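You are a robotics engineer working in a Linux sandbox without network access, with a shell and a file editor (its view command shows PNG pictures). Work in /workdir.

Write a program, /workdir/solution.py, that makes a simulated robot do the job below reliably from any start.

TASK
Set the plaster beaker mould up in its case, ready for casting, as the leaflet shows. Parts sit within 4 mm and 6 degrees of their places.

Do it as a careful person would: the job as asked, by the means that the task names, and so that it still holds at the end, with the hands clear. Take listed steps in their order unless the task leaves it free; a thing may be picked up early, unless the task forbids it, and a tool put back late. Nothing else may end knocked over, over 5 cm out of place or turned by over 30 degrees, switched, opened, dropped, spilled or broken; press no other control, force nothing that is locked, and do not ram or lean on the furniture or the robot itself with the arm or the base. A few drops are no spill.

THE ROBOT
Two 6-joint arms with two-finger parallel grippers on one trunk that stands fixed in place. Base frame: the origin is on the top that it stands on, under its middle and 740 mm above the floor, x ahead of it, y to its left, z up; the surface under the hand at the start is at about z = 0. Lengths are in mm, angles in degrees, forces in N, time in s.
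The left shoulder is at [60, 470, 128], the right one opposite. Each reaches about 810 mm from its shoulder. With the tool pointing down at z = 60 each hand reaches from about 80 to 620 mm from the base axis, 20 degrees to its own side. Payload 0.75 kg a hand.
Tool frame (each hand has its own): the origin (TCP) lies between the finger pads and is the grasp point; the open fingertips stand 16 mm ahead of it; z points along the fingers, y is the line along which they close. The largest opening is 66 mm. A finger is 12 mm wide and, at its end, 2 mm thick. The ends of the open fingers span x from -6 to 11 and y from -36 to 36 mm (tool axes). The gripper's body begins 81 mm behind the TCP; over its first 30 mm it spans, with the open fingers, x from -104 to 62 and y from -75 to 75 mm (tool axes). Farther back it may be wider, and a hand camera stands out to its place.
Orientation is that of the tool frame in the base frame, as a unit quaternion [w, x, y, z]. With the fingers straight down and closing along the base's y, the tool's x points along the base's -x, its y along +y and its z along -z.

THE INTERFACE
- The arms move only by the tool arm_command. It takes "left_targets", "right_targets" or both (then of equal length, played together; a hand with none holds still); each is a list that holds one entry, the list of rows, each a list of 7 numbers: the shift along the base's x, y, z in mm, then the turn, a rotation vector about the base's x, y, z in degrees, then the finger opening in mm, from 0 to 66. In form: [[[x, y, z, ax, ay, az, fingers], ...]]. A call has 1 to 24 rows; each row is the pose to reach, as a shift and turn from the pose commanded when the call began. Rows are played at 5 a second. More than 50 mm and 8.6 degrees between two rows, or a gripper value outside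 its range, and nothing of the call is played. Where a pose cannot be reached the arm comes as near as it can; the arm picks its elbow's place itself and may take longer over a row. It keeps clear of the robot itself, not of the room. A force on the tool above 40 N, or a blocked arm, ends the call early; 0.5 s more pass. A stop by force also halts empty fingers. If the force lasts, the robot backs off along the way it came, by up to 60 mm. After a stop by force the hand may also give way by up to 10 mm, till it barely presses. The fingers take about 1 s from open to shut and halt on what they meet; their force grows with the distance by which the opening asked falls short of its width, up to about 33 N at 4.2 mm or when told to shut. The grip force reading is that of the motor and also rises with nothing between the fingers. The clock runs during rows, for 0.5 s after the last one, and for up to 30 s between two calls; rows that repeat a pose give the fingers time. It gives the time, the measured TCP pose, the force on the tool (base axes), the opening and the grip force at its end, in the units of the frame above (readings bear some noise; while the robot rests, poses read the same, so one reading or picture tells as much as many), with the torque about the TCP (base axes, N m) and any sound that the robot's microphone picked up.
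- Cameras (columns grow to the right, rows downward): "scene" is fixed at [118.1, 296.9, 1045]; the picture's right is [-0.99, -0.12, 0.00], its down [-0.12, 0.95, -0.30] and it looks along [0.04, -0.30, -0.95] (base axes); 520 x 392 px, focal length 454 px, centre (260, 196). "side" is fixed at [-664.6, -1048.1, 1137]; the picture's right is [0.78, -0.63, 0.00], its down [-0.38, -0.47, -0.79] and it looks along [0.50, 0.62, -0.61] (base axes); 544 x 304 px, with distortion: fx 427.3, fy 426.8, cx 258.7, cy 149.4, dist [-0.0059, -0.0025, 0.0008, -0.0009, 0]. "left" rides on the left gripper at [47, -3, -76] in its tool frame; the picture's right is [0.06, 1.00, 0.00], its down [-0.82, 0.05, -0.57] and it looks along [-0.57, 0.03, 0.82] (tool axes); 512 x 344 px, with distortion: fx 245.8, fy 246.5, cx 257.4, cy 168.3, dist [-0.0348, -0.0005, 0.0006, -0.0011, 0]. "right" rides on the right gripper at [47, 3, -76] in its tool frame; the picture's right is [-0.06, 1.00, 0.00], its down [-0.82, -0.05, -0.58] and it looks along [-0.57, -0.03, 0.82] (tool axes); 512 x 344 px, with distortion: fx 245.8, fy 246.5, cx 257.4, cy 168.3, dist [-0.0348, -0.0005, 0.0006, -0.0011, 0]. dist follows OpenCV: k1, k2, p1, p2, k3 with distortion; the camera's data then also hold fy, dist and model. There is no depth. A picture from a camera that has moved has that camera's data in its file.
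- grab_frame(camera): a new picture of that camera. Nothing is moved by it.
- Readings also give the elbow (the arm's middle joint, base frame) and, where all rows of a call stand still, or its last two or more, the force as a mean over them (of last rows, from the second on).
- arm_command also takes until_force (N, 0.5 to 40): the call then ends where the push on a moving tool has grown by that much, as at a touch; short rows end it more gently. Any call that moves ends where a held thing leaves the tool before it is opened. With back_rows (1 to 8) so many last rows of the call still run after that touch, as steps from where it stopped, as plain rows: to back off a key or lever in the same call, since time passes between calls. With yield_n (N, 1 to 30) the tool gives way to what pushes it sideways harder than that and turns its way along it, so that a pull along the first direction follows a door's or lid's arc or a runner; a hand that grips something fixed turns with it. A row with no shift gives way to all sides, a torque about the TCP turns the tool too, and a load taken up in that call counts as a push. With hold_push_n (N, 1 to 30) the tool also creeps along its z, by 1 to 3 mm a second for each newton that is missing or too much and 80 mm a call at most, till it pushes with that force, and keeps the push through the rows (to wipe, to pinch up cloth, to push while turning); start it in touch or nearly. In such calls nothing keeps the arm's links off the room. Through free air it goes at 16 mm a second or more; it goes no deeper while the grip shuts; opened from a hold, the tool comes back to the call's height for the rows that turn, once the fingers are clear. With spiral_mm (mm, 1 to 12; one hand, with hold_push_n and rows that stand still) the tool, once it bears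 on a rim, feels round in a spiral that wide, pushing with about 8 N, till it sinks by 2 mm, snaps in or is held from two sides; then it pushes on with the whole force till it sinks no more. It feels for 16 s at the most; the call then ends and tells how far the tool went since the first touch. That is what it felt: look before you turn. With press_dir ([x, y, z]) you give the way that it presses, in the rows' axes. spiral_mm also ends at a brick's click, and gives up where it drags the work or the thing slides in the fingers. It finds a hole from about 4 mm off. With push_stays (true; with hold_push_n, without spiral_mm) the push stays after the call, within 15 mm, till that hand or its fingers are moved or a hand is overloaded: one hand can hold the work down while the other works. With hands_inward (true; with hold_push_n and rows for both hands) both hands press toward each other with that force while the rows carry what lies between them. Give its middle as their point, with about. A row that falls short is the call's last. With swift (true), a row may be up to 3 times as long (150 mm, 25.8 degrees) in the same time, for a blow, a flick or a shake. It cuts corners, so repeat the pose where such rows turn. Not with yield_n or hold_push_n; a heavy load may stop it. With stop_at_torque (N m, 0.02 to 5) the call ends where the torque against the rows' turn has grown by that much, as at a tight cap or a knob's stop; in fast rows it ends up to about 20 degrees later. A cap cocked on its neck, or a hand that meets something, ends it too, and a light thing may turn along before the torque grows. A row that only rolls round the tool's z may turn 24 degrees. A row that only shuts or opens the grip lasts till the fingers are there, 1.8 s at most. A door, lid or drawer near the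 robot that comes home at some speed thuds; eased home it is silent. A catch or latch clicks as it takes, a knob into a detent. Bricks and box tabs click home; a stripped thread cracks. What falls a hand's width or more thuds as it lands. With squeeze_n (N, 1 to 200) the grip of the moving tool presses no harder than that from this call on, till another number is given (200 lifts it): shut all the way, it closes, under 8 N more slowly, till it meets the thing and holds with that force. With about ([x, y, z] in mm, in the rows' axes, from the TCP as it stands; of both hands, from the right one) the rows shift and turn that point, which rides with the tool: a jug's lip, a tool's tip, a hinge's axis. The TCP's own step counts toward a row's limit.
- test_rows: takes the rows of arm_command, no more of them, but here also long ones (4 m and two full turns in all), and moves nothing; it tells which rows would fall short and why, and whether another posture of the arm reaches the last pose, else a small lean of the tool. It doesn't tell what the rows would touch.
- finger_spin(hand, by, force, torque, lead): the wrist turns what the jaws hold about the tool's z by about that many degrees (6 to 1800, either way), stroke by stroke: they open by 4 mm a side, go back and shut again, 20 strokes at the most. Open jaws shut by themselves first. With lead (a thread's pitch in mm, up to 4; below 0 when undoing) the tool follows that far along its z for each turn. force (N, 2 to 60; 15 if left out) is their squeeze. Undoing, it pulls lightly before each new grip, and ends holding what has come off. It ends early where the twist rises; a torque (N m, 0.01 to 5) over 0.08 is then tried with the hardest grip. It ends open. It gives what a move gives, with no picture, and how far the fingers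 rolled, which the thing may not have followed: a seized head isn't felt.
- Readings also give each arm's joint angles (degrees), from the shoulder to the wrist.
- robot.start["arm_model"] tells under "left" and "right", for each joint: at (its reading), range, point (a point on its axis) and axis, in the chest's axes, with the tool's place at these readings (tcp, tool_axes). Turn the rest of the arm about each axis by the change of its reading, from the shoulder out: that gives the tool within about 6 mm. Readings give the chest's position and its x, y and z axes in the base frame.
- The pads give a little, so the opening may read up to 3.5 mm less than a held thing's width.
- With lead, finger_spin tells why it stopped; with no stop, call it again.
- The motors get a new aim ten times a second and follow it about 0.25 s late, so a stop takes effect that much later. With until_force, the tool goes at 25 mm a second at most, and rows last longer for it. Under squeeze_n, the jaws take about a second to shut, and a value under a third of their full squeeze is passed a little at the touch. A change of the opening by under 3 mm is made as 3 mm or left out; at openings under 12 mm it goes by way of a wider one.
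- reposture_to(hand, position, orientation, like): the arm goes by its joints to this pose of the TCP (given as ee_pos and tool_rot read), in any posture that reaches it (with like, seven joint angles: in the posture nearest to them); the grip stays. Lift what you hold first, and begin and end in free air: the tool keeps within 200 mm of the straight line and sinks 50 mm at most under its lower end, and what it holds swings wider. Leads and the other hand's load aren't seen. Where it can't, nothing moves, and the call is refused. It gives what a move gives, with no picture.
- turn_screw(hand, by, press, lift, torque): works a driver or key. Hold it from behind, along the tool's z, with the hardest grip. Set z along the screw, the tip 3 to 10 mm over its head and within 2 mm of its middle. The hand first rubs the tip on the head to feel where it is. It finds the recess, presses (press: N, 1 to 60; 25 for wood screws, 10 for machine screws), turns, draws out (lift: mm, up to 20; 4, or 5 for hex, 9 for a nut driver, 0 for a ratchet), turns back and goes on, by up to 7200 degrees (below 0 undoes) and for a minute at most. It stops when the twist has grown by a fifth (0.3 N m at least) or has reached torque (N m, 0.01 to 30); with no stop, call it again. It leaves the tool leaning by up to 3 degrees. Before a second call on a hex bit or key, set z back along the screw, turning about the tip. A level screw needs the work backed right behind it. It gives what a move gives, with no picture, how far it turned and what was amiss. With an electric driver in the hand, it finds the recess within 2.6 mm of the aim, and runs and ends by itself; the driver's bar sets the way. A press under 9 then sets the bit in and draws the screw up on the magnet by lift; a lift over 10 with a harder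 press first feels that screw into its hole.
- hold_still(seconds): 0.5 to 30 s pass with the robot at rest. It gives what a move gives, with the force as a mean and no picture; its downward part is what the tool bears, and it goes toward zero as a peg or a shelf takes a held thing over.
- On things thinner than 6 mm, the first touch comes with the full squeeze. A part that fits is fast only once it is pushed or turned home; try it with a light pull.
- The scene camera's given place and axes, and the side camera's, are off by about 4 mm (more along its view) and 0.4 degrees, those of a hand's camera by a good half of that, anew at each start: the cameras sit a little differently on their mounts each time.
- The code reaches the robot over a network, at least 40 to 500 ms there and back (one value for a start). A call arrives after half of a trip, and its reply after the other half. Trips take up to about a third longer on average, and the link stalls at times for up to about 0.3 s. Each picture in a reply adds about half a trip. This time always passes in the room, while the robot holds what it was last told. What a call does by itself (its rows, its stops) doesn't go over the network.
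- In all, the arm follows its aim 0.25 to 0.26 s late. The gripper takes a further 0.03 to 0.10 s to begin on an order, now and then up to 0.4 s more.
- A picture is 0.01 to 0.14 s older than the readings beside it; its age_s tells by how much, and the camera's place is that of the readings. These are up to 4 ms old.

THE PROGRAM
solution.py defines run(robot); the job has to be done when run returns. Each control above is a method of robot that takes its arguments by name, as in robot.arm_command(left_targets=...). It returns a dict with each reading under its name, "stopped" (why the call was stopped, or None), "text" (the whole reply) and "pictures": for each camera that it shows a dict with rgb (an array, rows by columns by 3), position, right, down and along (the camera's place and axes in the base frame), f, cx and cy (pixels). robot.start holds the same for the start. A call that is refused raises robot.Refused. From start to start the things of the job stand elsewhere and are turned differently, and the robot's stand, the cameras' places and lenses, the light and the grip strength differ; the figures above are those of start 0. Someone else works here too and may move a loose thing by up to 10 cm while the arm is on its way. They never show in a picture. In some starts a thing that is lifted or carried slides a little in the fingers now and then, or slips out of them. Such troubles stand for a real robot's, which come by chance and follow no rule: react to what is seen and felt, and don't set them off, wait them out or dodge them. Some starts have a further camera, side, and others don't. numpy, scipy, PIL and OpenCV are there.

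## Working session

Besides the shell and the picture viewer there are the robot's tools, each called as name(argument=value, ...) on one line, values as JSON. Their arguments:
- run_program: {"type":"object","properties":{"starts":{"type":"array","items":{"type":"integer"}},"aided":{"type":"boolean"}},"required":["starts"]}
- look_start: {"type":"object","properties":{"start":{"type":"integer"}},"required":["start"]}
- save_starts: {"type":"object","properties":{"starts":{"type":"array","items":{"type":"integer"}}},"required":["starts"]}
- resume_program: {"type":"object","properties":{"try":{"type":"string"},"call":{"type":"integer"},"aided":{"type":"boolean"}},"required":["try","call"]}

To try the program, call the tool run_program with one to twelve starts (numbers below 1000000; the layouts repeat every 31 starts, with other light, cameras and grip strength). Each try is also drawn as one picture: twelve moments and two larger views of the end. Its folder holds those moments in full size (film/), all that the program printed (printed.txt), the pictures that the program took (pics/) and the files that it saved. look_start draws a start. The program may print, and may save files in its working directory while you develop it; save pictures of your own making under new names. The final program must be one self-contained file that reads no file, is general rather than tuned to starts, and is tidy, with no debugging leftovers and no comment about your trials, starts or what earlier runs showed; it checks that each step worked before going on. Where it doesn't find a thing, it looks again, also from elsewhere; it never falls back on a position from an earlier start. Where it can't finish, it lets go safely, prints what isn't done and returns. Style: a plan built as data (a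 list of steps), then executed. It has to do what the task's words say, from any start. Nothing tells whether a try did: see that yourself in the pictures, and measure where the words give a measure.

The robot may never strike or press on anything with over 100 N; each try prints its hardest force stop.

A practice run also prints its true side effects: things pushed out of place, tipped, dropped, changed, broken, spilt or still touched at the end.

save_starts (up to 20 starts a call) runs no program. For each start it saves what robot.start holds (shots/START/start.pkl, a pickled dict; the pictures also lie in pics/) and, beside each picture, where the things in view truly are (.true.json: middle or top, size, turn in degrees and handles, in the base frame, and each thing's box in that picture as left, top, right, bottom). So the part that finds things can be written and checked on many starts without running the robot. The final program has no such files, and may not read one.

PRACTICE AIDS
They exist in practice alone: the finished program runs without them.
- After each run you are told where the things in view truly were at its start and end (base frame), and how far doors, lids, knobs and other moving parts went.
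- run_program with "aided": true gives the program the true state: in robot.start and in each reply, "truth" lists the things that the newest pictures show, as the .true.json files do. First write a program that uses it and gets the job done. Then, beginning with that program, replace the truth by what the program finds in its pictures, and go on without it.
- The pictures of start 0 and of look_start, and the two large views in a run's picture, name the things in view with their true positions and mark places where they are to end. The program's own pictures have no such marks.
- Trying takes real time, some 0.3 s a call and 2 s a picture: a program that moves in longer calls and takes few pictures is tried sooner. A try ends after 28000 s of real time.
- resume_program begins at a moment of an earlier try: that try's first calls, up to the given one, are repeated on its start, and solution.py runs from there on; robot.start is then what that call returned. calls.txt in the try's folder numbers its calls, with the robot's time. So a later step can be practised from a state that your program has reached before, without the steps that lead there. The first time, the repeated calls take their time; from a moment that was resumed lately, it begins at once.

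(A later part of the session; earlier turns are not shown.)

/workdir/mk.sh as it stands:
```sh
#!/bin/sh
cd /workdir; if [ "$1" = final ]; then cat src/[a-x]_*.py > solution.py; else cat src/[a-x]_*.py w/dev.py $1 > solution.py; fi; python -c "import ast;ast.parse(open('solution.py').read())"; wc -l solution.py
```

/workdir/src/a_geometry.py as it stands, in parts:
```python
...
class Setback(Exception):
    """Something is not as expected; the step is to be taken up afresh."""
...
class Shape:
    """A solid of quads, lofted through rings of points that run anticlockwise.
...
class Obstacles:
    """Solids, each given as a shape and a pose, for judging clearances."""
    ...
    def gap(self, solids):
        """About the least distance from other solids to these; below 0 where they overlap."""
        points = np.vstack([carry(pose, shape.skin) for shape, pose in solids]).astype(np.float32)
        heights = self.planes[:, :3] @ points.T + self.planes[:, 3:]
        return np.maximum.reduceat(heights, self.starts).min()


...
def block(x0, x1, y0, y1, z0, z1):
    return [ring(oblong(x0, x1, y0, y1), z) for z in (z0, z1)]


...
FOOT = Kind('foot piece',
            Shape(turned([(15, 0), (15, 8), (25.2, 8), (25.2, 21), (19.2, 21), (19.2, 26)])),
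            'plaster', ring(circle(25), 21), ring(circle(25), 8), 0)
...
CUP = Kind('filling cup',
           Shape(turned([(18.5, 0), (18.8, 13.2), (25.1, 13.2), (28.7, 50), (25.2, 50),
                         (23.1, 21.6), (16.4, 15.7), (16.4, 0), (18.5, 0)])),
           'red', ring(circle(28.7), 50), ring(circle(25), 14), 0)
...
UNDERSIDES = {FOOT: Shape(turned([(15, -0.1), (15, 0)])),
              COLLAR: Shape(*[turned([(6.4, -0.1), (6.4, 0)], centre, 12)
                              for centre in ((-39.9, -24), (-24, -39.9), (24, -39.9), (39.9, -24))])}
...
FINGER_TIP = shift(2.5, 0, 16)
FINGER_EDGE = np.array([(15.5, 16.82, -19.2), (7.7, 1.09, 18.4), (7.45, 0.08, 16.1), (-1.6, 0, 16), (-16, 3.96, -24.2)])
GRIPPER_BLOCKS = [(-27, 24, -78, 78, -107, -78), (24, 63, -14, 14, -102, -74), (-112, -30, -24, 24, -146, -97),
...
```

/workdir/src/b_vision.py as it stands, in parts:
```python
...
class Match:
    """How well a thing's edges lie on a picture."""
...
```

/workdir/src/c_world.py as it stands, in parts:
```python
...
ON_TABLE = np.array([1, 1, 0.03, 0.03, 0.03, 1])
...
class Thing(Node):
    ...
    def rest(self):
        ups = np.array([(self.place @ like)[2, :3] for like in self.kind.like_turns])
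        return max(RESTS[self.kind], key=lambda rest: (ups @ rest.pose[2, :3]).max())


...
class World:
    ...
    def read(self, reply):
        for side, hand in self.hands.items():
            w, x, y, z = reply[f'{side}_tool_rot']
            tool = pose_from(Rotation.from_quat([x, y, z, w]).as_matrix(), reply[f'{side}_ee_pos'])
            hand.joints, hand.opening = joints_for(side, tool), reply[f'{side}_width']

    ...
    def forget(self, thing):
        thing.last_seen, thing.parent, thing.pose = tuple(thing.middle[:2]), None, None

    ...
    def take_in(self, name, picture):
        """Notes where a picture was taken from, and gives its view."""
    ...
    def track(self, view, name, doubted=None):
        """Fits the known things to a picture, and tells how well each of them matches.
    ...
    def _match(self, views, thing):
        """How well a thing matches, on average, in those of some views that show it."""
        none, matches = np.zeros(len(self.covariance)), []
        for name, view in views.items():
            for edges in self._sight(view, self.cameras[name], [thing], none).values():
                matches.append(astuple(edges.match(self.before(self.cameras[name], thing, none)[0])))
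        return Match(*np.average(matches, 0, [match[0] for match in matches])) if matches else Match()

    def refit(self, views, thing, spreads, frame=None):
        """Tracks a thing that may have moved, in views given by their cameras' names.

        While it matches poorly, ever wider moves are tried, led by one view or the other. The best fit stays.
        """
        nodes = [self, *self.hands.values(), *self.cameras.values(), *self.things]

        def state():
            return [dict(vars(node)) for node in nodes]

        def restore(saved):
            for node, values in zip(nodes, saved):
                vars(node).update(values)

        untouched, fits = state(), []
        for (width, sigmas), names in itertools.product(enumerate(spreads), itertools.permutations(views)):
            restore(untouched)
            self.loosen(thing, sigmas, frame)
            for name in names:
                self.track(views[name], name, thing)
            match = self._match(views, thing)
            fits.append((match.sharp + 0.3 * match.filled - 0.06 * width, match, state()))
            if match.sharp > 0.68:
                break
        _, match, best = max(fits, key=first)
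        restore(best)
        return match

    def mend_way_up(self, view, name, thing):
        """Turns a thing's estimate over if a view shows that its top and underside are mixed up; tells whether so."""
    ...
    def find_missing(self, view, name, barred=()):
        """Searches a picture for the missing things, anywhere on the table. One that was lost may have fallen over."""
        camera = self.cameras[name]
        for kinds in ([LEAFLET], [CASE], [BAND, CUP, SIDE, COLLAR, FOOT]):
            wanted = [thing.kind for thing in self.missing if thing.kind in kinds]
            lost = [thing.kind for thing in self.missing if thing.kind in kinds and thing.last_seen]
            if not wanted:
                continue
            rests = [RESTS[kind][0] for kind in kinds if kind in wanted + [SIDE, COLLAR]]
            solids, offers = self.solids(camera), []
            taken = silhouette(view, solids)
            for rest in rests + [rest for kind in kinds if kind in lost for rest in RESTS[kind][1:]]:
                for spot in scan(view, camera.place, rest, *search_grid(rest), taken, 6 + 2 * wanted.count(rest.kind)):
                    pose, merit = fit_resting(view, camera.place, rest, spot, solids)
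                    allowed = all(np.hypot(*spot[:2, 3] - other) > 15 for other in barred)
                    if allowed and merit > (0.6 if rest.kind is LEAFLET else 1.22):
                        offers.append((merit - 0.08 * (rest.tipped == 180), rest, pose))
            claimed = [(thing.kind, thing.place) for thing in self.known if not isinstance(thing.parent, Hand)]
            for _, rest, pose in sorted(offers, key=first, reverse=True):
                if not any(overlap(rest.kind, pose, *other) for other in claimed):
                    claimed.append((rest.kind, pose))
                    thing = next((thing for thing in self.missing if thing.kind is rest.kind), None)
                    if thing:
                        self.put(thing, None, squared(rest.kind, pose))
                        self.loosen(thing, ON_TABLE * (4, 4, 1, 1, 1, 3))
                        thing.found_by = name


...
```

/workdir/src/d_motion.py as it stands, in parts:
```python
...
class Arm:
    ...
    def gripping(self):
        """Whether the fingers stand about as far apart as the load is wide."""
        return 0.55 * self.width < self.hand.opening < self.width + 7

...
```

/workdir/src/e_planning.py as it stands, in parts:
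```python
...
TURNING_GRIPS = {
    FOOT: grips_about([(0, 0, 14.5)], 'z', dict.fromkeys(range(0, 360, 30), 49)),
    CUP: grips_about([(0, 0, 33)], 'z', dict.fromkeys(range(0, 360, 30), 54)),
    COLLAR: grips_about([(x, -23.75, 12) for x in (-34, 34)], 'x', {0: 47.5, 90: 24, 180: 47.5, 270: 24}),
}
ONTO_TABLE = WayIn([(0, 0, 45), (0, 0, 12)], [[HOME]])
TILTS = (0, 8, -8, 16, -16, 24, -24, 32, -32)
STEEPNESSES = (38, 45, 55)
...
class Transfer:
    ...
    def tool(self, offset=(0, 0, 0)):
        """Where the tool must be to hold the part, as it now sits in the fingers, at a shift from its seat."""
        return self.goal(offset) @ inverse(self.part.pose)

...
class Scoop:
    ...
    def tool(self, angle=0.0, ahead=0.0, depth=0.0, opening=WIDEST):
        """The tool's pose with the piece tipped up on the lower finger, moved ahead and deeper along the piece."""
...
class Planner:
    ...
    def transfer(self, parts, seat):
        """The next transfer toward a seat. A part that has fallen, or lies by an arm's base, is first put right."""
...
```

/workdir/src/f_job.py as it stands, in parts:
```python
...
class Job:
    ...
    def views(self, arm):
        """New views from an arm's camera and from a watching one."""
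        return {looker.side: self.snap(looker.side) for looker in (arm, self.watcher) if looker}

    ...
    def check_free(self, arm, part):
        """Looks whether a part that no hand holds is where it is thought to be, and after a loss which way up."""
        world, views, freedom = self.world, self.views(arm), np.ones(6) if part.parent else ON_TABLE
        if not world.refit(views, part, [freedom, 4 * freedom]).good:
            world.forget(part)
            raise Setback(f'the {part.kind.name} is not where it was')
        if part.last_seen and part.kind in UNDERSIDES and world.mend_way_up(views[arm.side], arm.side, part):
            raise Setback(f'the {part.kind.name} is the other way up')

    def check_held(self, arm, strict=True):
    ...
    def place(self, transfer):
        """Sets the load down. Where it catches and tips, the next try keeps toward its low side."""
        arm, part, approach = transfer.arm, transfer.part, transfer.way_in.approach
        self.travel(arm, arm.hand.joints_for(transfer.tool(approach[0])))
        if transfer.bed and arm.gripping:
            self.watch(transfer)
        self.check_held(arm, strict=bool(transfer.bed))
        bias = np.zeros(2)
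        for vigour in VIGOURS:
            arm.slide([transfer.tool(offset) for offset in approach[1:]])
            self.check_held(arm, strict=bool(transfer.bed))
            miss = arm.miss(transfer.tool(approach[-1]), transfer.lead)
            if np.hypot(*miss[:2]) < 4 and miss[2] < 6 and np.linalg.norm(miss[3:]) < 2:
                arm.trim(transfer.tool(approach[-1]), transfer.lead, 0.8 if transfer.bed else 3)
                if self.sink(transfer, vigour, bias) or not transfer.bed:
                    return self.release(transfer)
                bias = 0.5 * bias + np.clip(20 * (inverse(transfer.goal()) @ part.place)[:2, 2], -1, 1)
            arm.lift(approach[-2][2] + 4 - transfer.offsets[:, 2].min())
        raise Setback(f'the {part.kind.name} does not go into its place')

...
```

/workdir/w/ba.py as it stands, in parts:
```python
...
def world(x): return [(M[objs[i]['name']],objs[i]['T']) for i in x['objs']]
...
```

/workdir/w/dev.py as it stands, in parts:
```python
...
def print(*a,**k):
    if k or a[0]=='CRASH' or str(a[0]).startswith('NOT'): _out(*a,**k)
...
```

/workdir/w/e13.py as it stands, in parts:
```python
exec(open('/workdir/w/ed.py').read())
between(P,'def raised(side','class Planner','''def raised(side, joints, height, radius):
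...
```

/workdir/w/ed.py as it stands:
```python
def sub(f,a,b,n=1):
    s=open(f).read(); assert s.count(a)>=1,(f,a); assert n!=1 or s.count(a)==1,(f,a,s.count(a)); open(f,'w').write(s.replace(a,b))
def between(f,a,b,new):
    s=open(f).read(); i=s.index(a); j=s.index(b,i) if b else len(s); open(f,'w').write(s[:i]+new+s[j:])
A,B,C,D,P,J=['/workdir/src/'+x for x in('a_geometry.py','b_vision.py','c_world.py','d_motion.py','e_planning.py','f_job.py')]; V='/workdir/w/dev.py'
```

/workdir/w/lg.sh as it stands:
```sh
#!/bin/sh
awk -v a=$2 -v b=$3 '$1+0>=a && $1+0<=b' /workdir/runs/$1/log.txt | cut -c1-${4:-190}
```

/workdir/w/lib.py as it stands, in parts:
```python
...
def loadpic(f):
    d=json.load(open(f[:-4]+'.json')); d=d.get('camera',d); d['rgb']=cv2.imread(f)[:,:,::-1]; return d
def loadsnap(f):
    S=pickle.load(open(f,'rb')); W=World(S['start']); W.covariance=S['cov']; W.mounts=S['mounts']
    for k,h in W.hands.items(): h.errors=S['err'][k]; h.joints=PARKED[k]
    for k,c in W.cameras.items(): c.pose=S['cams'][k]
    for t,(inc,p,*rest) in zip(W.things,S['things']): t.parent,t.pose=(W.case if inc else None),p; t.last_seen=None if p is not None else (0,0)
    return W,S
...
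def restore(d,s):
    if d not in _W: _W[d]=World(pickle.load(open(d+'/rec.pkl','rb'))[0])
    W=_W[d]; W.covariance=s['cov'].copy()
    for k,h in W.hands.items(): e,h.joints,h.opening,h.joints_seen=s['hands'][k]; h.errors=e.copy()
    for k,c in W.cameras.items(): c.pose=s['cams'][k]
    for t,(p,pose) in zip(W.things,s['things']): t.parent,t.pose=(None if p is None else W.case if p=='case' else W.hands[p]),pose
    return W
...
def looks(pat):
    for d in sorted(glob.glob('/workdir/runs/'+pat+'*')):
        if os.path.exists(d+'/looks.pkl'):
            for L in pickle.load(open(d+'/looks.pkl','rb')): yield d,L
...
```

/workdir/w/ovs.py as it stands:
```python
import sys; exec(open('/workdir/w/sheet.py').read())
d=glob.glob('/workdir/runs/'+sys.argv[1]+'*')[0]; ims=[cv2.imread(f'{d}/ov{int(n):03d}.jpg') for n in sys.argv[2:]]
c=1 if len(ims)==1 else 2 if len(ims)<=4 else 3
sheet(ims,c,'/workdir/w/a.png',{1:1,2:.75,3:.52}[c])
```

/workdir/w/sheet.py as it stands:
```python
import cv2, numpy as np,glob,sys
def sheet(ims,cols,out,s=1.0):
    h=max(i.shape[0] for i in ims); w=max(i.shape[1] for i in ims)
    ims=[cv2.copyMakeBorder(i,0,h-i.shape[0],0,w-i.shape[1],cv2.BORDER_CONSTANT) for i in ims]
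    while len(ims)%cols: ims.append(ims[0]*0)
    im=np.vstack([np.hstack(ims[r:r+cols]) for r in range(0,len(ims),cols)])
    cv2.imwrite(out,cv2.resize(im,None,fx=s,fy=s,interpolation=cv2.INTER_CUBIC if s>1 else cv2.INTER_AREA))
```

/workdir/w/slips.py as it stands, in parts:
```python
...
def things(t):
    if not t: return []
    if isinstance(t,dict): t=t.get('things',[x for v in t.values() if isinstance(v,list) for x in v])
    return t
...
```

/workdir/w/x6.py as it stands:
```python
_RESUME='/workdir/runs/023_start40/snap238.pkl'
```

```bash
cd /workdir && grep -h -A14 "transfer.*side.*tilt \(32\|24\)" runs/023*/log.txt runs/01[345]*/log.txt | grep "transfer\|fingers 0" | cut -c1-120 | head -24; cat w/sm.py
```

```text
131  350  transfer 0.0s right side piece 5 at [  69.6  167.2   45.4] tilt 24 to case
140  373   fingers 0 -> 24.6 25.0
250  614  transfer 2.4s right side piece 7 at [ 499.8   11.5   45.4] tilt 32 to [ 83.8 -26.2]
261  641   fingers 0 -> 25.5 31.2
170  451  transfer 0.1s right side piece 8 at [ 379.7   80.6   45.4] tilt 24 to case
179  476   fingers 0 -> 24.8 33.1
355  909  transfer 2.3s right side piece 7 at [ 504.8    1.0   45.4] tilt 32 to [ 83.8 -26.2]
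363  934   fingers 0 -> 25.2 33.0
124  312  transfer 0.0s left side piece 7 at [ 291.2  239.5   45.4] tilt 24 to case
133  339   fingers 0 -> 24.2 33.2
 70  205  transfer 0.1s left side piece 7 at [ 373.7  307.0   45.4] tilt 24 to case
 80  237   fingers 0 -> 24.1 33.1
258  670  transfer 0.0s left side piece 8 at [ 242.1  138.9   45.4] tilt 24 to case
267  696   fingers 0 -> 24.4 33.5
237  638  transfer 2.6s right side piece 7 at [ 503.5    1.3   45.4] tilt 32 to [ 83.8 -26.2]
247  668   fingers 0 -> 25.5 33.3
160  391  transfer 0.0s left side piece 7 at [ 290.9  239.5   45.4] tilt 24 to case
169  412   fingers 0 -> 24.2 32.6
161  435  transfer 0.0s right side piece 5 at [  69.5  167.1   45.4] tilt 24 to case
170  459   fingers 0 -> 24.4 24.5
163  409  transfer 0.0s left side piece 6 at [ 250.7  321.9   45.4] tilt 24 to case
170  426   fingers 0 -> 24.1 33.1
"""one line per transfer: sm.py 014 [v]"""
import sys,glob,re
for d in sorted(glob.glob('/workdir/runs/'+sys.argv[1]+'*'),key=lambda d:(d.split('/')[-1][:3],int(re.findall(r'start(\d+)',d)[0]))):
    out=[]
    for l in open(d+'/log.txt'):
        w=l.split()
        if len(w)<3 or not w[0].isdigit(): out.append(l.strip()[:150]+'\n'); continue
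        k=w[2]
        if k=='transfer': out.append(' %s%s%s%s'%(w[4][0].upper(),w[5][:2],w[w.index('tilt')+1],'' if w[-1]=='case' else '>'))
        elif k=='watcher' and w[-1]=='None': out.append('(noW)')
        elif k=='STALL': out.append('[S@%s %s]'%(w[0],w[-1].strip('[]')))
        elif k=='SETBACK': out.append('\n   <%s: %s>'%(w[0],' '.join(w[3:])))
        elif k in('REPLY','REFUSED'): out.append('\n   {%s %s}'%(w[0],' '.join(w[3:])[:140]))
        elif k=='RELEASED':
            v=[float(x) for x in re.findall(r'-?\d+\.\d',l.split('off')[1])]
            if max(map(abs,v))>1.6: out.append('(off %s)'%v[:6])
        elif k=='find' and "missing []" not in l: out.append('?')
        elif k=='NOTE': out.append('\n   *%s %s'%(w[0],' '.join(w[3:])[:140]))
    print(d.split('/')[-1],''.join(out))
```

```bash
cd /workdir && python - <<'E'
exec(open('/workdir/w/ed.py').read())
sub(P,'32, -32)','32, -32, 40, -40)'); sub(D,'self.width + 7','self.width + 8')
E
cat > w/t46.py <<'E'
exec(open('/workdir/w/lib.py').read())
import multiprocessing
def one(d):
    out=[]; n=0
    st,rec=pickle.load(open(d+'/rec.pkl','rb')); k=sum(r[0]=='grab_frame' for r in rec); pics=sorted(glob.glob(d+'/pics/*.png'))[-k:]
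    sn=sorted(glob.glob(d+'/snap*.pkl'))[1]; f=[p for p in pics if 'scene' in p][1]
    W,S=loadsnap(sn); v=W.take_in('scene',loadpic(f)); W.track(v,'scene')
    lost=[t for t in W.things if t.kind in (CUP,FOOT)]+[W.things[-1]]
    if W.missing: return d,'missing'
    was=[t.middle for t in lost]; [W.forget(t) for t in lost]; t0=time.time(); W.find_missing(v,'scene')
    out+=[('scene',t.kind.name,None if t.pose is None else (t.rest.tipped,int(np.linalg.norm(t.middle-m)))) for t,m in zip(lost,was) if t.pose is None or t.rest.tipped or np.linalg.norm(t.middle-m)>6]
    dt=time.time()-t0
    for _,L in looks(d.split('/')[-1]):
        if _[-len(d):]!=d: continue
        W=restore(d,L['state']); th=W.things[L['part']]
        if L['what']!='check_free' or not L['shots'] or th.kind not in TURNING_GRIPS or th.parent: continue
        n+=1
        if n%2==0: continue
        nm,f,_=L['shots'][0]; v=W.take_in(nm,loadpic(f)); W.refit({nm:v},th,[ON_TABLE]); m=th.middle; W.forget(th); W.find_missing(v,nm)
        if th.pose is None or th.rest.tipped or np.linalg.norm(th.middle-m)>6: out.append((nm,th.kind.name,None if th.pose is None else (th.rest.tipped,int(np.linalg.norm(th.middle-m)))))
    return d,'%.0fs'%dt,n,out
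with multiprocessing.Pool(2) as p:
    for r in p.imap(one,sorted(glob.glob('runs/023*')+glob.glob('runs/015*'))): print(*r,flush=True)
E
timeout 570 python w/t46.py
```

```text
runs/015_start11 13s 0 [('scene', 'foot piece', (180, 0))]
runs/015_start21 9s 0 [('scene', 'foot piece', (180, 0)), ('scene', 'collar half', None)]
runs/015_start22 8s 0 [('scene', 'foot piece', (180, 0))]
runs/015_start23 7s 0 [('scene', 'foot piece', (180, 1))]
runs/015_start24 5s 0 [('scene', 'foot piece', (180, 0))]
runs/015_start25 8s 0 [('scene', 'foot piece', (180, 0))]
runs/015_start26 5s 0 []
runs/015_start27 7s 0 []
runs/015_start28 5s 0 [('scene', 'foot piece', (180, 0))]
runs/015_start29 7s 0 [('scene', 'filling cup', (84.4, 7)), ('scene', 'foot piece', (180, 1))]
runs/015_start3 11s 0 [('scene', 'foot piece', (180, 0))]
runs/015_start30 7s 0 [('scene', 'foot piece', (180, 0))]
runs/023_start21 9s 8 [('scene', 'foot piece', (180, 0)), ('scene', 'collar half', None)]
runs/023_start22 8s 10 [('right', 'filling cup', None)]
runs/023_start26 6s 10 []
runs/023_start3 11s 12 [('scene', 'foot piece', (180, 0))]
runs/023_start40 7s 4 []
runs/023_start41 11s 9 [('right', 'collar half', None)]
runs/023_start42 15s 11 [('scene', 'foot piece', (180, 0))]
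runs/023_start43 9s 8 [('scene', 'foot piece', (180, 0))]
```

```bash
cd /workdir && python - <<'E'
exec(open('/workdir/w/ed.py').read())
sub(C,"offers.append((merit - 0.08 * (rest.tipped == 180), rest, pose))","offers.append((merit - 0.25 * (rest.tipped == 180 and rest.kind in UNDERSIDES), rest, pose))")
E
./mk.sh w/x6.py
```

```text
2150 solution.py
```

resume_program(try="023_start40", call=238, aided=true)

```text
start 40: the program ran to its end; ended at 1512 s after 347 calls; force stops 1, the hardest at 43 N; side effects: none; picture: runs/029_start40/film.png
truly, at the start (base frame, mm): foot piece middle [79.0, 319.0, 13.0], turned -48.0 degrees; side piece middle [419.0, 213.0, 46.0], turned 70.0 degrees; side piece middle [292.0, 239.0, 46.0], turned 13.0 degrees; side piece middle [114.0, 171.0, 46.0], turned 174.0 degrees; side piece middle [246.0, 144.0, 46.0], turned 168.0 degrees; collar half middle [249.0, -180.0, 12.0], turned 158.0 degrees; collar half middle [43.0, -298.0, 12.0], turned -32.0 degrees; mould band middle [275.0, -389.0, 16.0], turned -21.0 degrees; filling cup middle [350.0, -22.0, 25.0], turned -37.0 degrees; mould case middle [182.0, -14.0, 31.0], turned -102.0 degrees; leaflet middle [505.0, -77.0, 133.0], turned -100.0 degrees
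truly, at the end (base frame, mm): foot piece middle [182.0, -15.0, 33.0], turned -152.0 degrees; side piece middle [174.0, -49.0, 74.0], turned -12.0 degrees; side piece middle [147.0, -7.0, 74.0], turned -102.0 degrees; side piece middle [217.0, -22.0, 74.0], turned 78.0 degrees; side piece middle [189.0, 19.0, 74.0], turned 168.0 degrees; collar half middle [205.0, -20.0, 125.0], turned 78.0 degrees; collar half middle [159.0, -10.0, 125.0], turned -102.0 degrees; mould band middle [182.0, -14.0, 110.0], turned -102.0 degrees; filling cup middle [182.0, -13.0, 148.0], turned -108.0 degrees
```

```bash
cd /workdir && python w/sm.py 029
```

```text
029_start40 
   *4 turning 0s right 47.5 0.0 [ 49.1 -302.4 12.0] slants 0 0 [ 80.0 -216.2 0.0] Rco0> Rco0
   {36 arm_command stopped in row 10 (right hand): the held thing left the tool; the commanded pose is now the measured one []}
   <37: stopped in row 10 (right hand): the held thing left the tool; the commanded pose is now the measured one>
   *47 lies 0.0 [ 84.6 -228.1 12.0] 29 Rco8
   *87 lies 90 [ 249.1 -135.4 23.8] -4
   *87 turning 0s right 24 90 [ 249.1 -135.4 23.8] slants 45 45 [ 236.2 -168.0 47.5] Rco90>
   *110 turning 0s right 47.5 -90 [ 259.8 -179.6 47.5] slants 45 45 [ 260.0 -156.2 0.0] Rco45>
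   <131: the collar half is the other way up>
   *136 turning 0s right 47.5 180 [ 260.2 -179.6 12.0] slants 30 60 [ 218.0 -156.2 47.5] Rco150>
   *160 turning 0s right 47.5 90 [ 229.8 -179.9 47.5] slants 45 45 [ 230.0 -203.8 0.0] Rco45>
   {187 arm_command stopped in row 9 (right hand): the force on the tool passed its limit at 43 N (the readings are from after the stop); the comman}
   <188: stopped in row 9 (right hand): the force on the tool passed its limit at 43 N (the readings are from after the stop); the commanded pose is now the measured one>
   *204 turning 0s right 47.5 90 [ 350.3 61.1 47.5] slants 60 30 [ 303.2 196.8 0.0] Rco30> Lco0[S@252 6.8] Rba0 Rfi0
```

```bash
cd /workdir && w/lg.sh 029_start40 110 128 170; echo; w/lg.sh 029_start40 160 204 190
```

```text
110  928   pic39 scene 0.1s ca1:131/79/100
110  928 NOTE turning 0s right 47.5 -90 [ 259.8 -179.6   47.5] slants 45 45 [ 260.0 -156.2    0.0]
110  928  transfer 0.1s right collar half 10 at [ 259.8 -179.6   47.5] tilt 45 to [ 260.0 -156.2]
113  937   pic40 right 0.1s ca1:110/83/34 co10:210/98/87 | chg [ 0.0  0.6  0.2 -0.1 -0.0  0.0] err [-0.3 -0.3 -0.4 13.0] tilt 90
114  940   slide miss [-1.4 -0.4 -1.0 -0.0  0.2 -0.3] F [ 2.4  1.5 -0.1] w 62.6
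115  940   pic41 right 0.3s ca1:73/98/25 co10:212/96/85 | chg [-0.0 -0.1  0.1  0.0 -0.0  0.0] err [-0.3 -0.3 -0.3 13.6] tilt 90
115  940   trim  miss [-0.7 -0.3 -0.9  0.2  0.2 -0.3]
116  943   slide miss [ 0.5  0.6  0.8  0.2 -0.1 -0.1] F [ 1.9  1.0 -1.1] w 62.6
116  943   trim  miss [ 0.5  0.6  0.8  0.2 -0.1 -0.1]
117  946   fingers 0 -> 46.9 30.8
118  948   slide miss [-0.1  0.6  2.1  0.3  0.1 -0.3] F [ 0.4  1.4 -1.4] w 46.9
119  948   pic42 right 0.3s ca1:53/94/34 co10:216/98/79 | chg [-0.4  0.6  0.6  0.0 -0.0  0.0] err [   0.6   -0.3   -0.4 -156.0] tilt 90
124  969   pic43 right 0.3s ca1:41/98/-77 co10:217/96/46 | chg [-0.0  0.1 -0.1  0.0  0.3 -0.0] err [   0.5    0.1    0.2 -179.8] tilt 180
125  972   slide miss [-1.4  0.5  0.0  0.1  0.2 -0.1] F [ 2.8  1.7 -1.3] w 46.9
126  972   pic44 right 0.3s ca1:72/88/-84 co10:217/95/29 | chg [ 0.1 -0.0 -0.2  0.0  0.0 -0.0] err [   0.6    0.9    0.9 -179.6] tilt 180
126  972   trim  miss [-1.6  0.3  0.2  0.1 -0.0 -0.1]
128  976   pic45 right 0.2s co10:216/89/16 | chg [-0.0  0.0 -0.2 -0.0 -0.3  0.0] err [  -0.1    0.5    0.3 -179.7] tilt 180
128  976   lower to (0, 0, -2, 0) [ 0.0  0.0] at [-0.1  0.3  0.2] max 0.3 rot [-0.2  0.1 -0.0] F [-1.5 -0.8 -0.4]
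128  976   SINK collar half 1 [-0.1  0.3  0.2]

160 1060   pic55 scene 0.1s ca1:131/84/100
160 1060 NOTE turning 0s right 47.5 90 [ 229.8 -179.9   47.5] slants 45 45 [ 230.0 -203.8    0.0]
160 1060  transfer 0.1s right collar half 10 at [ 229.8 -179.9   47.5] tilt 45 to [ 230.0 -203.8]
162 1066   pic56 right 0.1s ca1:59/84/26 co10:210/98/88 | chg [-0.0  0.2 -0.1 -0.2  0.0 -0.0] err [  0.4   0.3   0.8 -98.5] tilt 90
163 1069   slide miss [ 0.1  0.1  1.1  0.1 -0.0  0.2] F [-0.6 -0.4 -1.5] w 62.7
164 1069   pic57 right 0.2s ca1:54/90/12 co10:212/97/87 | chg [-0.0  0.0  0.0  0.2  0.0 -0.0] err [   0.4    0.3    0.9 -114.6] tilt 90
164 1069   trim  miss [ 0.4  0.8  0.7  0.1  0.0 -0.2]
165 1072   slide miss [-0.8  1.6  0.2  0.3  0.2 -0.2] F [ 0.8 -0.4  0.4] w 62.7
167 1076   trim  miss [ 0.6 -0.1 -0.5  0.1 -0.1  0.0]
168 1078   fingers 0 -> 46.8 31.0
169 1081   slide miss [-0.9  0.6  0.3  0.2  0.2 -0.1] F [ 3.0  3.4 -1.7] w 46.8
170 1081   pic58 right 0.2s ca1:39/88/50 co10:215/94/85 | chg [-0.2 -0.3  0.1  0.3  0.2 -0.0] err [ -0.5   0.9   0.6 -16.5] tilt 90
175 1100   pic59 right 0.2s ca1:45/84/-71 co10:215/98/45 | chg [ 0.2 -0.1 -0.2 -0.2 -0.2 -0.1] err [-0.0 -0.1  0.4  0.5]
176 1103   slide miss [-0.2 -0.0  0.4  0.1  0.1  0.1] F [ 2.6  1.4 -1.4] w 46.8
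177 1103   pic60 right 0.3s ca1:34/94/-84 co10:217/83/18 | chg [-0.6 -0.0  2.3  0.1 -2.6 -0.1] err [-0.9 -0.1  2.8  0.4]
178 1107   slide miss [-0.8  0.4  0.3  0.2  0.1 -0.0] F [ 2.4  2.5 -2.2] w 46.8
179 1110   slide miss [-0.5  0.5  0.6  0.2  0.1 -0.2] F [ 2.6  2.0 -1.4] w 46.8
180 1110   pic61 right 0.3s ca1:34/91/-80 co10:218/51/22 | chg [-0.5 -0.1  3.6  0.1 -3.9 -0.2] err [-0.7 -0.5  6.3 -0.5] tilt 3
180 1110   pic62 right 0.2s ca1:34/91/-80 co10:218/42/23 | chg [-1.4 -0.3  3.9  0.2 -3.9 -0.3] err [-1.6 -0.7  6.6 -0.6] tilt 3
180 1110   pic63 right 0.2s ca1:34/91/-80 co10:210/88/66 | chg [  5.0   0.5  21.6   0.3   1.1   1.2] err [  3.8   0.1  24.3   0.9] tilt 3
181 1113   slide miss [ 0.0 -0.6  0.1 -0.2  0.0 -0.0] F [ 5.3  4.5 -0.9] w 46.8
182 1116   slide miss [  1.5  -0.7 -11.1   0.2  -0.2   0.7] F [-2.1 -3.3 15.1] w 46.8
183 1116   pic64 right 0.2s ca1:41/85/-68 co10:211/65/46 | chg [ 2.9 -0.4 -0.6  0.1 -0.9 -0.4] err [ 7.2 -0.6 22.8  0.4]
183 1116   pic65 right 0.2s ca1:41/85/-68 co10:182/83/76 | chg [ 3.5 -0.6 -1.0  0.1 -0.6 -0.5] err [ 7.7 -0.6 22.5  0.2]
183 1116   pic66 right 0.2s ca1:40/83/-71 co10:213/64/67 | chg [ 0.3 -0.4  5.7  0.1 -8.4 -0.6] err [ 8.5 -0.5 28.3  0.2]
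184 1120   slide miss [-0.5  0.4  2.1  0.1  0.2 -0.2] F [ 2.4  1.5 -0.9] w 46.8
185 1122   slide miss [ 1.7  0.7 -9.6  0.1 -0.5  0.2] F [-0.7 -2.4 17.9] w 46.8
186 1122   pic67 right 0.2s ca1:33/94/-75 co10:211/76/56 | chg [-0.4 -0.1 -0.5  0.3  0.7 -0.0] err [ 6.4 -0.6 22.0  1.2]
186 1122   trim  miss [ 0.6  0.2 -9.8  0.4  0.1  0.1]
187 1125 REPLY arm_command stopped in row 9 (right hand): the force on the tool passed its limit at 43 N (the readings are from after the stop); the commanded pose is now the measured one ['
188 1126 SETBACK stopped in row 9 (right hand): the force on the tool passed its limit at 43 N (the readings are from after the stop); the commanded pose is now the measured one
188 1126 STEP the far collar half onto the keys
189 1129   slide miss [-0.3  0.6  3.5 -0.1  0.2 -0.1] F [-0.7  0.2 -0.3] w 46.8
194 1152   pic68 right 0.3s ca1:27/100/-32 co10:211/43/-44! | chg [-0.0 -0.0  0.2  0.0 -0.0  0.0] err [ 7.0 -0.8 21.2 42.3] tilt 89
194 1152   pic69 right 0.2s ca1:27/100/-32 co10:163/28/27! | chg [-0.0 -0.0  0.2  0.0 -0.0  0.0] err [ 7.0 -0.8 21.2 42.3] tilt 89
194 1152   pic70 right 0.2s ca1:29/100/-33 co10:216/94/92 | chg [ -7.0  -0.4 -21.6   0.0   0.4  -0.9] err [ 0.1 -1.2 -0.6 -5.8] tilt 89
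195 1156   slide miss [-1.2 -1.4  1.9 -0.1  0.5 -0.3] F [ 3.8  4.7  0.0] w 46.8
196 1156   pic71 right 0.3s co10:216/95/72 | chg [ 0.2 -0.1 -0.0  0.0  0.0  0.0] err [ 0.2 -0.4 -0.3  7.5] tilt 90
196 1156   trim  miss [-0.9 -1.6  1.8 -0.0  0.5 -0.4]
198 1159   pic72 right 0.3s co10:216/91/71 | chg [-0.1 -0.0 -0.0 -0.0  0.1 -0.0] err [   0.6   -0.9   -0.4 -151.9] tilt 90
198 1159   lower to (0, 0, -2, 0) [ 0.0  0.0] at [ 0.4  1.8 -0.1] max -0.0 rot [-0.0  0.3 -0.1] F [-2.0 -1.1  1.2]
198 1159   SINK collar half 1 [ 0.4  1.8 -0.1]
199 1162   fingers 58.8 -> 58.8 0.0
200 1165   slide miss [ 0.6  0.5  0.5  0.1  0.1 -0.3] F [ 0.9  1.2  0.2] w 58.8
201 1165   pic73 right 0.1s ca1:37/100/-36 co10:210/91/74 | chg [-0.0  0.3 -1.1 -0.0 -0.0 -0.0] err [  0.4  -1.0  -0.8 -11.5] tilt 90
204 1175   pic74 scene 0.1s ca1:131/87/100
204 1175 NOTE turning 0s right 47.5 90 [ 350.3   61.1   47.5] slants 60 30 [ 303.2  196.8    0.0]
204 1175  transfer 0.3s right collar half 10 at [ 350.3   61.1   47.5] tilt 30 to [ 303.2  196.8]
```

```bash
cd /workdir && python w/ovs.py 029_start40 56 59 60 61 63 58
```

```text
(no output)
```

View /workdir/w/a.png

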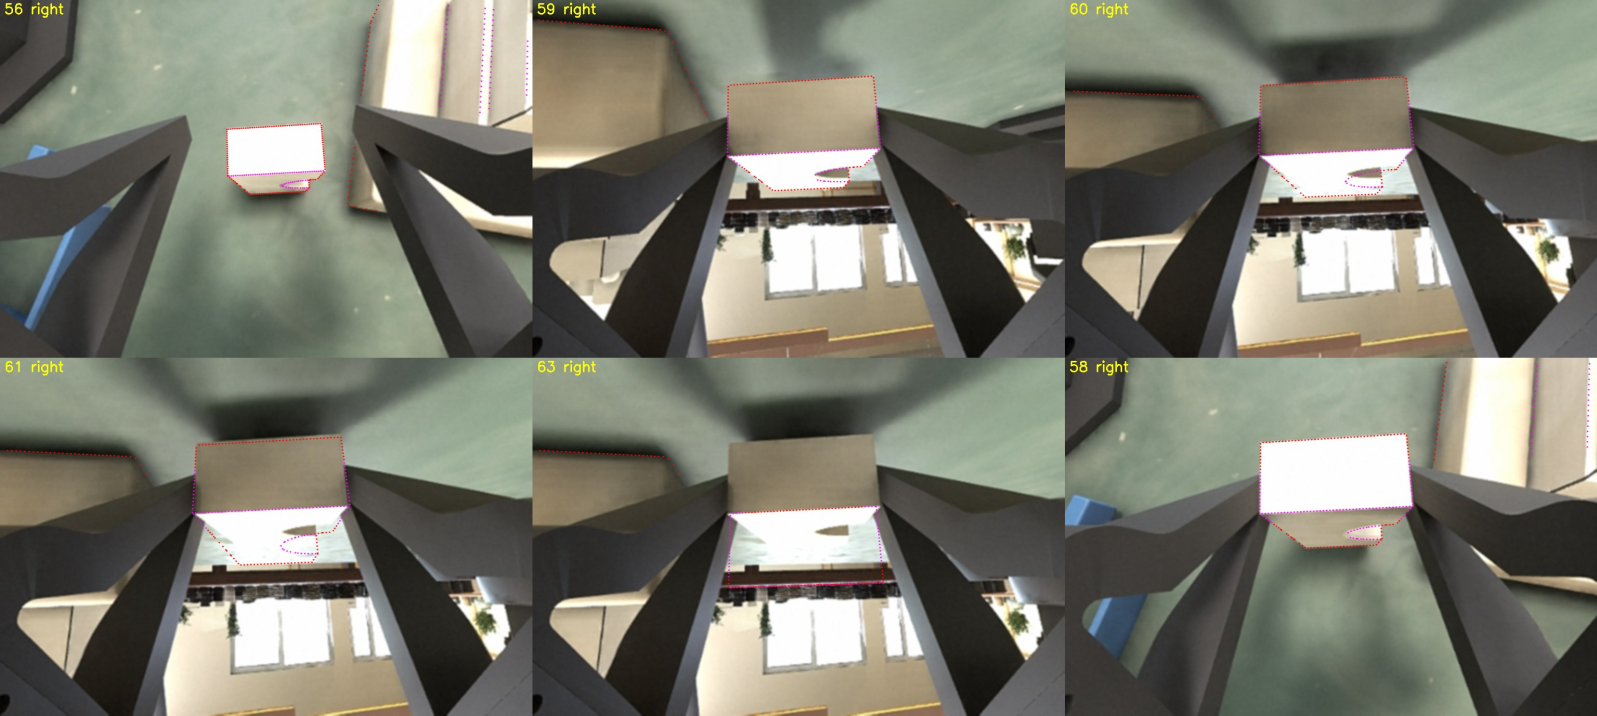

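```bash
cd /workdir && cat > w/e14.py <<'E'
exec(open('/workdir/w/ed.py').read())
sub(A,'FINGER_EDGE = ','PINCH = Shape(block(-3, 8, -1, 1, 6, 16)), np.eye(4)\nFINGER_EDGE = ')
sub(C,'''            fits.append((match.sharp + 0.3 * match.filled - 0.06 * width, match, state()))
''','''            if isinstance(thing.parent, Hand) and Obstacles([(thing.kind.shape, thing.pose)]).gap([PINCH]) > 0:
                restore(untouched)
                match = Match()
            fits.append((match.sharp + 0.3 * match.filled - 0.06 * width, match, state()))
''')
sub(J,'if transfer.bed and arm.gripping:','if arm.gripping:')
sub(J,'''        if part.last_seen and part.kind in UNDERSIDES and world.mend_way_up(views[arm.side], arm.side, part):
            raise Setback(f'the {part.kind.name} is the other way up')
''','''        for name, view in views.items():
            if part.last_seen and part.kind in UNDERSIDES and world.mend_way_up(view, name, part):
                raise Setback(f'the {part.kind.name} is the other way up')
''')
sub(J,'''        bias = np.zeros(2)
        for vigour''','''        bias, leeway = np.zeros(2), 1 if transfer.bed else 3
        for vigour''')
sub(J,'transfer.tool(approach[-1]), transfer.lead)\n','transfer.tool(approach[-1]), transfer.lead) / leeway\n')
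sub(J,'0.8 if transfer.bed else 3)','0.8 * leeway)')
E
python w/e14.py; ./mk.sh; cp -r src w/src_030
```

```text
2154 solution.py
```

run_program(starts=[3,47,51,45,58,44,49,54], aided=true)

```text
start 3: the program ran to its end; ended at 1126 s after 482 calls; force stops 0; side effects: none; picture: runs/030_start3/film.png
truly, at the start (base frame, mm): foot piece middle [76.0, 72.0, 13.0], turned -80.0 degrees; side piece middle [187.0, 266.0, 46.0], turned -80.0 degrees; side piece middle [245.0, 160.0, 46.0], turned -113.0 degrees; side piece middle [397.0, -24.0, 46.0], turned 80.0 degrees; side piece middle [377.0, 244.0, 46.0], turned -110.0 degrees; collar half middle [-20.0, -221.0, 12.0], turned -70.0 degrees; collar half middle [73.0, -321.0, 12.0], turned 26.0 degrees; mould band middle [257.0, -424.0, 16.0], turned -110.0 degrees; filling cup middle [371.0, -234.0, 25.0], turned 38.0 degrees; leaflet middle [561.0, -151.0, 133.0], turned -103.0 degrees; mould case middle [232.0, -101.0, 31.0], turned -104.0 degrees
truly, at the end (base frame, mm): foot piece middle [232.0, -102.0, 33.0], turned 177.0 degrees; side piece middle [223.0, -136.0, 74.0], turned -14.0 degrees; side piece middle [267.0, -111.0, 74.0], turned 76.0 degrees; side piece middle [197.0, -93.0, 74.0], turned -104.0 degrees; side piece middle [241.0, -68.0, 74.0], turned 166.0 degrees; collar half middle [209.0, -96.0, 125.0], turned -104.0 degrees; collar half middle [256.0, -108.0, 125.0], turned 76.0 degrees; mould band middle [233.0, -101.0, 110.0], turned -104.0 degrees; filling cup middle [234.0, -102.0, 148.0], turned -39.0 degrees

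start 47: the program ran to its end; ended at 1035 s after 403 calls; force stops 0; side effects: none; picture: runs/030_start47/film.png
truly, at the start (base frame, mm): foot piece middle [392.0, 193.0, 13.0], turned 135.0 degrees; side piece middle [141.0, 80.0, 46.0], turned -18.0 degrees; side piece middle [249.0, 336.0, 46.0], turned -104.0 degrees; side piece middle [402.0, -225.0, 46.0], turned -86.0 degrees; side piece middle [291.0, 243.0, 46.0], turned 80.0 degrees; collar half middle [125.0, -212.0, 12.0], turned -19.0 degrees; collar half middle [99.0, -308.0, 12.0], turned 25.0 degrees; mould band middle [265.0, -378.0, 16.0], turned 70.0 degrees; filling cup middle [424.0, 66.0, 25.0], turned 26.0 degrees; mould case middle [257.0, -86.0, 31.0], turned -98.0 degrees; leaflet middle [577.0, -141.0, 133.0], turned -99.0 degrees
truly, at the end (base frame, mm): foot piece middle [257.0, -86.0, 33.0], turned -144.0 degrees; side piece middle [251.0, -120.0, 74.0], turned -8.0 degrees; side piece middle [262.0, -51.0, 74.0], turned 172.0 degrees; side piece middle [221.0, -81.0, 74.0], turned -98.0 degrees; side piece middle [292.0, -91.0, 74.0], turned 82.0 degrees; collar half middle [233.0, -82.0, 125.0], turned -98.0 degrees; collar half middle [281.0, -89.0, 125.0], turned 82.0 degrees; mould band middle [257.0, -85.0, 110.0], turned 82.0 degrees; filling cup middle [256.0, -86.0, 148.0], turned -40.0 degrees

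start 51: the program ran to its end; ended at 960 s after 394 calls; force stops 0; side effects: none; picture: runs/030_start51/film.png
truly, at the start (base frame, mm): foot piece middle [119.0, 165.0, 13.0], turned 102.0 degrees; side piece middle [309.0, 383.0, 46.0], turned 55.0 degrees; side piece middle [270.0, 151.0, 46.0], turned 174.0 degrees; side piece middle [395.0, 229.0, 46.0], turned -52.0 degrees; side piece middle [159.0, 349.0, 46.0], turned 69.0 degrees; collar half middle [163.0, -213.0, 12.0], turned 59.0 degrees; collar half middle [240.0, -338.0, 12.0], turned -38.0 degrees; mould band middle [410.0, -278.0, 16.0], turned -139.0 degrees; filling cup middle [406.0, 112.0, 25.0], turned -75.0 degrees; mould case middle [312.0, -27.0, 31.0], turned -92.0 degrees; leaflet middle [651.0, -15.0, 133.0], turned -92.0 degrees
truly, at the end (base frame, mm): foot piece middle [312.0, -28.0, 33.0], turned -170.0 degrees; side piece middle [276.0, -26.0, 74.0], turned -92.0 degrees; side piece middle [348.0, -29.0, 74.0], turned 88.0 degrees; side piece middle [310.0, -63.0, 74.0], turned -2.0 degrees; side piece middle [313.0, 7.0, 74.0], turned 178.0 degrees; collar half middle [335.0, -28.0, 125.0], turned 88.0 degrees; collar half middle [288.0, -27.0, 125.0], turned -92.0 degrees; mould band middle [312.0, -27.0, 110.0], turned -92.0 degrees; filling cup middle [312.0, -29.0, 148.0], turned -19.0 degrees

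start 45: the program ran to its end; ended at 836 s after 357 calls; force stops 0; side effects: none; picture: runs/030_start45/film.png
truly, at the start (base frame, mm): foot piece middle [325.0, 188.0, 13.0], turned -31.0 degrees; side piece middle [205.0, 151.0, 46.0], turned 104.0 degrees; side piece middle [273.0, 371.0, 46.0], turned 93.0 degrees; side piece middle [443.0, 285.0, 46.0], turned -180.0 degrees; side piece middle [452.0, -12.0, 46.0], turned -126.0 degrees; collar half middle [210.0, -169.0, 12.0], turned -94.0 degrees; collar half middle [20.0, -286.0, 12.0], turned 24.0 degrees; mould band middle [328.0, -236.0, 16.0], turned 68.0 degrees; filling cup middle [468.0, 149.0, 25.0], turned -144.0 degrees; mould case middle [275.0, -16.0, 31.0], turned -92.0 degrees; leaflet middle [616.0, -65.0, 133.0], turned -91.0 degrees
truly, at the end (base frame, mm): foot piece middle [274.0, -17.0, 33.0], turned -124.0 degrees; side piece middle [275.0, 18.0, 74.0], turned 178.0 degrees; side piece middle [310.0, -18.0, 74.0], turned 88.0 degrees; side piece middle [239.0, -16.0, 74.0], turned -92.0 degrees; side piece middle [273.0, -52.0, 74.0], turned -2.0 degrees; collar half middle [251.0, -16.0, 125.0], turned -92.0 degrees; collar half middle [299.0, -17.0, 125.0], turned 88.0 degrees; mould band middle [275.0, -16.0, 110.0], turned 88.0 degrees; filling cup middle [275.0, -17.0, 148.0], turned 155.0 degrees

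start 58: the program ran to its end; ended at 1146 s after 419 calls; force stops 0; side effects: none; picture: runs/030_start58/film.png
truly, at the start (base frame, mm): foot piece middle [331.0, 159.0, 13.0], turned -99.0 degrees; side piece middle [303.0, 229.0, 46.0], turned 179.0 degrees; side piece middle [84.0, 222.0, 46.0], turned -83.0 degrees; side piece middle [230.0, 350.0, 46.0], turned 31.0 degrees; side piece middle [522.0, 397.0, 46.0], turned 13.0 degrees; collar half middle [120.0, -324.0, 12.0], turned -112.0 degrees; collar half middle [110.0, -108.0, 12.0], turned 59.0 degrees; mould band middle [398.0, -208.0, 16.0], turned 58.0 degrees; filling cup middle [497.0, 199.0, 25.0], turned 79.0 degrees; mould case middle [322.0, 4.0, 31.0], turned -97.0 degrees
truly, at the end (base frame, mm): foot piece middle [322.0, 4.0, 33.0], turned 163.0 degrees; side piece middle [357.0, -1.0, 74.0], turned 83.0 degrees; side piece middle [326.0, 38.0, 74.0], turned 173.0 degrees; side piece middle [286.0, 8.0, 74.0], turned -96.0 degrees; side piece middle [317.0, -31.0, 74.0], turned -6.0 degrees; collar half middle [345.0, 1.0, 125.0], turned 83.0 degrees; collar half middle [298.0, 6.0, 125.0], turned -96.0 degrees; mould band middle [321.0, 4.0, 110.0], turned 83.0 degrees; filling cup middle [322.0, 4.0, 148.0], turned 166.0 degrees

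start 44: the program ran to its end; ended at 1147 s after 435 calls; force stops 0; side effects: none; picture: runs/030_start44/film.png
truly, at the start (base frame, mm): foot piece middle [479.0, -27.0, 13.0], turned -52.0 degrees; side piece middle [228.0, 157.0, 46.0], turned 75.0 degrees; side piece middle [133.0, -61.0, 46.0], turned -132.0 degrees; side piece middle [465.0, -143.0, 46.0], turned 139.0 degrees; side piece middle [504.0, 80.0, 46.0], turned -85.0 degrees; collar half middle [44.0, -203.0, 12.0], turned -46.0 degrees; collar half middle [224.0, -478.0, 12.0], turned 166.0 degrees; mould band middle [326.0, -353.0, 16.0], turned 169.0 degrees; filling cup middle [465.0, -388.0, 25.0], turned -171.0 degrees; mould case middle [304.0, -136.0, 31.0], turned -93.0 degrees; leaflet middle [632.0, -190.0, 133.0], turned -93.0 degrees
truly, at the end (base frame, mm): foot piece middle [304.0, -135.0, 33.0], turned -144.0 degrees; side piece middle [340.0, -138.0, 74.0], turned 88.0 degrees; side piece middle [268.0, -134.0, 74.0], turned -92.0 degrees; side piece middle [302.0, -171.0, 74.0], turned -2.0 degrees; side piece middle [307.0, -100.0, 74.0], turned 178.0 degrees; collar half middle [280.0, -135.0, 125.0], turned -92.0 degrees; collar half middle [328.0, -137.0, 125.0], turned 87.0 degrees; mould band middle [304.0, -136.0, 110.0], turned -92.0 degrees; filling cup middle [305.0, -135.0, 148.0], turned 96.0 degrees

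start 49: the program ran to its end; ended at 1014 s after 400 calls; force stops 0; side effects: none; picture: runs/030_start49/film.png
truly, at the start (base frame, mm): foot piece middle [377.0, 206.0, 13.0], turned -134.0 degrees; side piece middle [308.0, 316.0, 46.0], turned -102.0 degrees; side piece middle [438.0, 332.0, 46.0], turned -16.0 degrees; side piece middle [337.0, 118.0, 46.0], turned -173.0 degrees; side piece middle [100.0, 140.0, 46.0], turned 104.0 degrees; collar half middle [386.0, -246.0, 12.0], turned -65.0 degrees; collar half middle [205.0, -336.0, 12.0], turned -25.0 degrees; mould band middle [538.0, -267.0, 16.0], turned 12.0 degrees; filling cup middle [482.0, 100.0, 25.0], turned 74.0 degrees; mould case middle [342.0, -16.0, 31.0], turned -85.0 degrees; leaflet middle [647.0, 53.0, 133.0], turned -86.0 degrees
truly, at the end (base frame, mm): foot piece middle [342.0, -16.0, 33.0], turned -159.0 degrees; side piece middle [377.0, -13.0, 74.0], turned 95.0 degrees; side piece middle [306.0, -20.0, 74.0], turned -85.0 degrees; side piece middle [338.0, 19.0, 74.0], turned -175.0 degrees; side piece middle [344.0, -52.0, 74.0], turned 5.0 degrees; collar half middle [318.0, -19.0, 125.0], turned -85.0 degrees; collar half middle [365.0, -15.0, 125.0], turned 95.0 degrees; mould band middle [342.0, -16.0, 110.0], turned 95.0 degrees; filling cup middle [342.0, -17.0, 148.0], turned 136.0 degrees

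start 54: the program ran to its end; ended at 930 s after 396 calls; force stops 0; side effects: none; picture: runs/030_start54/film.png
truly, at the start (base frame, mm): foot piece middle [423.0, 132.0, 13.0], turned 97.0 degrees; side piece middle [380.0, 245.0, 46.0], turned 86.0 degrees; side piece middle [195.0, 234.0, 46.0], turned -89.0 degrees; side piece middle [418.0, -20.0, 46.0], turned 71.0 degrees; side piece middle [26.0, 136.0, 46.0], turned 74.0 degrees; collar half middle [17.0, -159.0, 12.0], turned 50.0 degrees; collar half middle [90.0, -301.0, 12.0], turned 94.0 degrees; mould band middle [310.0, -273.0, 16.0], turned -99.0 degrees; filling cup middle [426.0, -128.0, 25.0], turned -30.0 degrees; mould case middle [251.0, -68.0, 31.0], turned -91.0 degrees; leaflet middle [587.0, -89.0, 133.0], turned -94.0 degrees
truly, at the end (base frame, mm): foot piece middle [251.0, -69.0, 33.0], turned -56.0 degrees; side piece middle [215.0, -69.0, 74.0], turned -91.0 degrees; side piece middle [251.0, -34.0, 74.0], turned 179.0 degrees; side piece middle [249.0, -104.0, 74.0], turned -1.0 degrees; side piece middle [287.0, -70.0, 74.0], turned 89.0 degrees; collar half middle [226.0, -67.0, 125.0], turned -91.0 degrees; collar half middle [275.0, -69.0, 125.0], turned 88.0 degrees; mould band middle [251.0, -68.0, 110.0], turned -91.0 degrees; filling cup middle [250.0, -67.0, 148.0], turned -95.0 degrees
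```

```bash
cd /workdir && python w/sm.py 030
```

```text
030_start3  Rfo8 Rsi8 Lsi0> Rsi0 Lsi0> Rsi8 Lsi16 Rco0
   *346 turning 0s right 47.5 0.0 [ 71.4 -314.4 12.0] slants 15 15 [ 80.0 -216.2 0.0] Rco15> Rco0 Rba0 Rfi0
030_start44  Rfo16 Rsi0 Rsi0 Lsi0> Rsi0 Lsi16> Rsi0 Rco0 Rco8 Rba0 Rfi0
030_start45  Lfo0 Lsi0 Rsi16 Lsi8 Lsi0 Rco8 Rco0 Rba0 Lfi8
030_start47  Lfo16 Rsi0 Rsi0 Lsi24 Lsi8 Rco8 Rco16[S@289 18.2] Rba0[S@348 2.9] Lfi24
030_start49  Lfo8 Lsi8 Rsi16 Lsi16 Lsi0 Rco0 Rco8> Lco16 Rba0 Lfi16
030_start51  Lfo0 Lsi0 Lsi0> Rsi0 Lsi16 Lsi0 Rco0 Rco0 Rba0 Lfi16
030_start54 ? Lfo8 Lsi8
   {84 arm_command stopped in row 7 (left hand): the held thing left the tool; the commanded pose is now the measured one []}
   <85: stopped in row 7 (left hand): the held thing left the tool; the commanded pose is now the measured one> Lsi8[S@117 27.8] Rsi8 Lsi16 Lsi0 Rco0 Rco8 Rba0 Rfi0
030_start58  Lfo0
   {37 arm_command stopped in row 7 (left hand): the held thing left the tool; the commanded pose is now the measured one []}
   <38: stopped in row 7 (left hand): the held thing left the tool; the commanded pose is now the measured one>? Lfo8 Lsi0 Lsi16 Lsi8 Lsi0 Rco0 Rco16 Rba0
   <318: the band is not where it was> Rba0[S@355 4.4] Lfi8
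```

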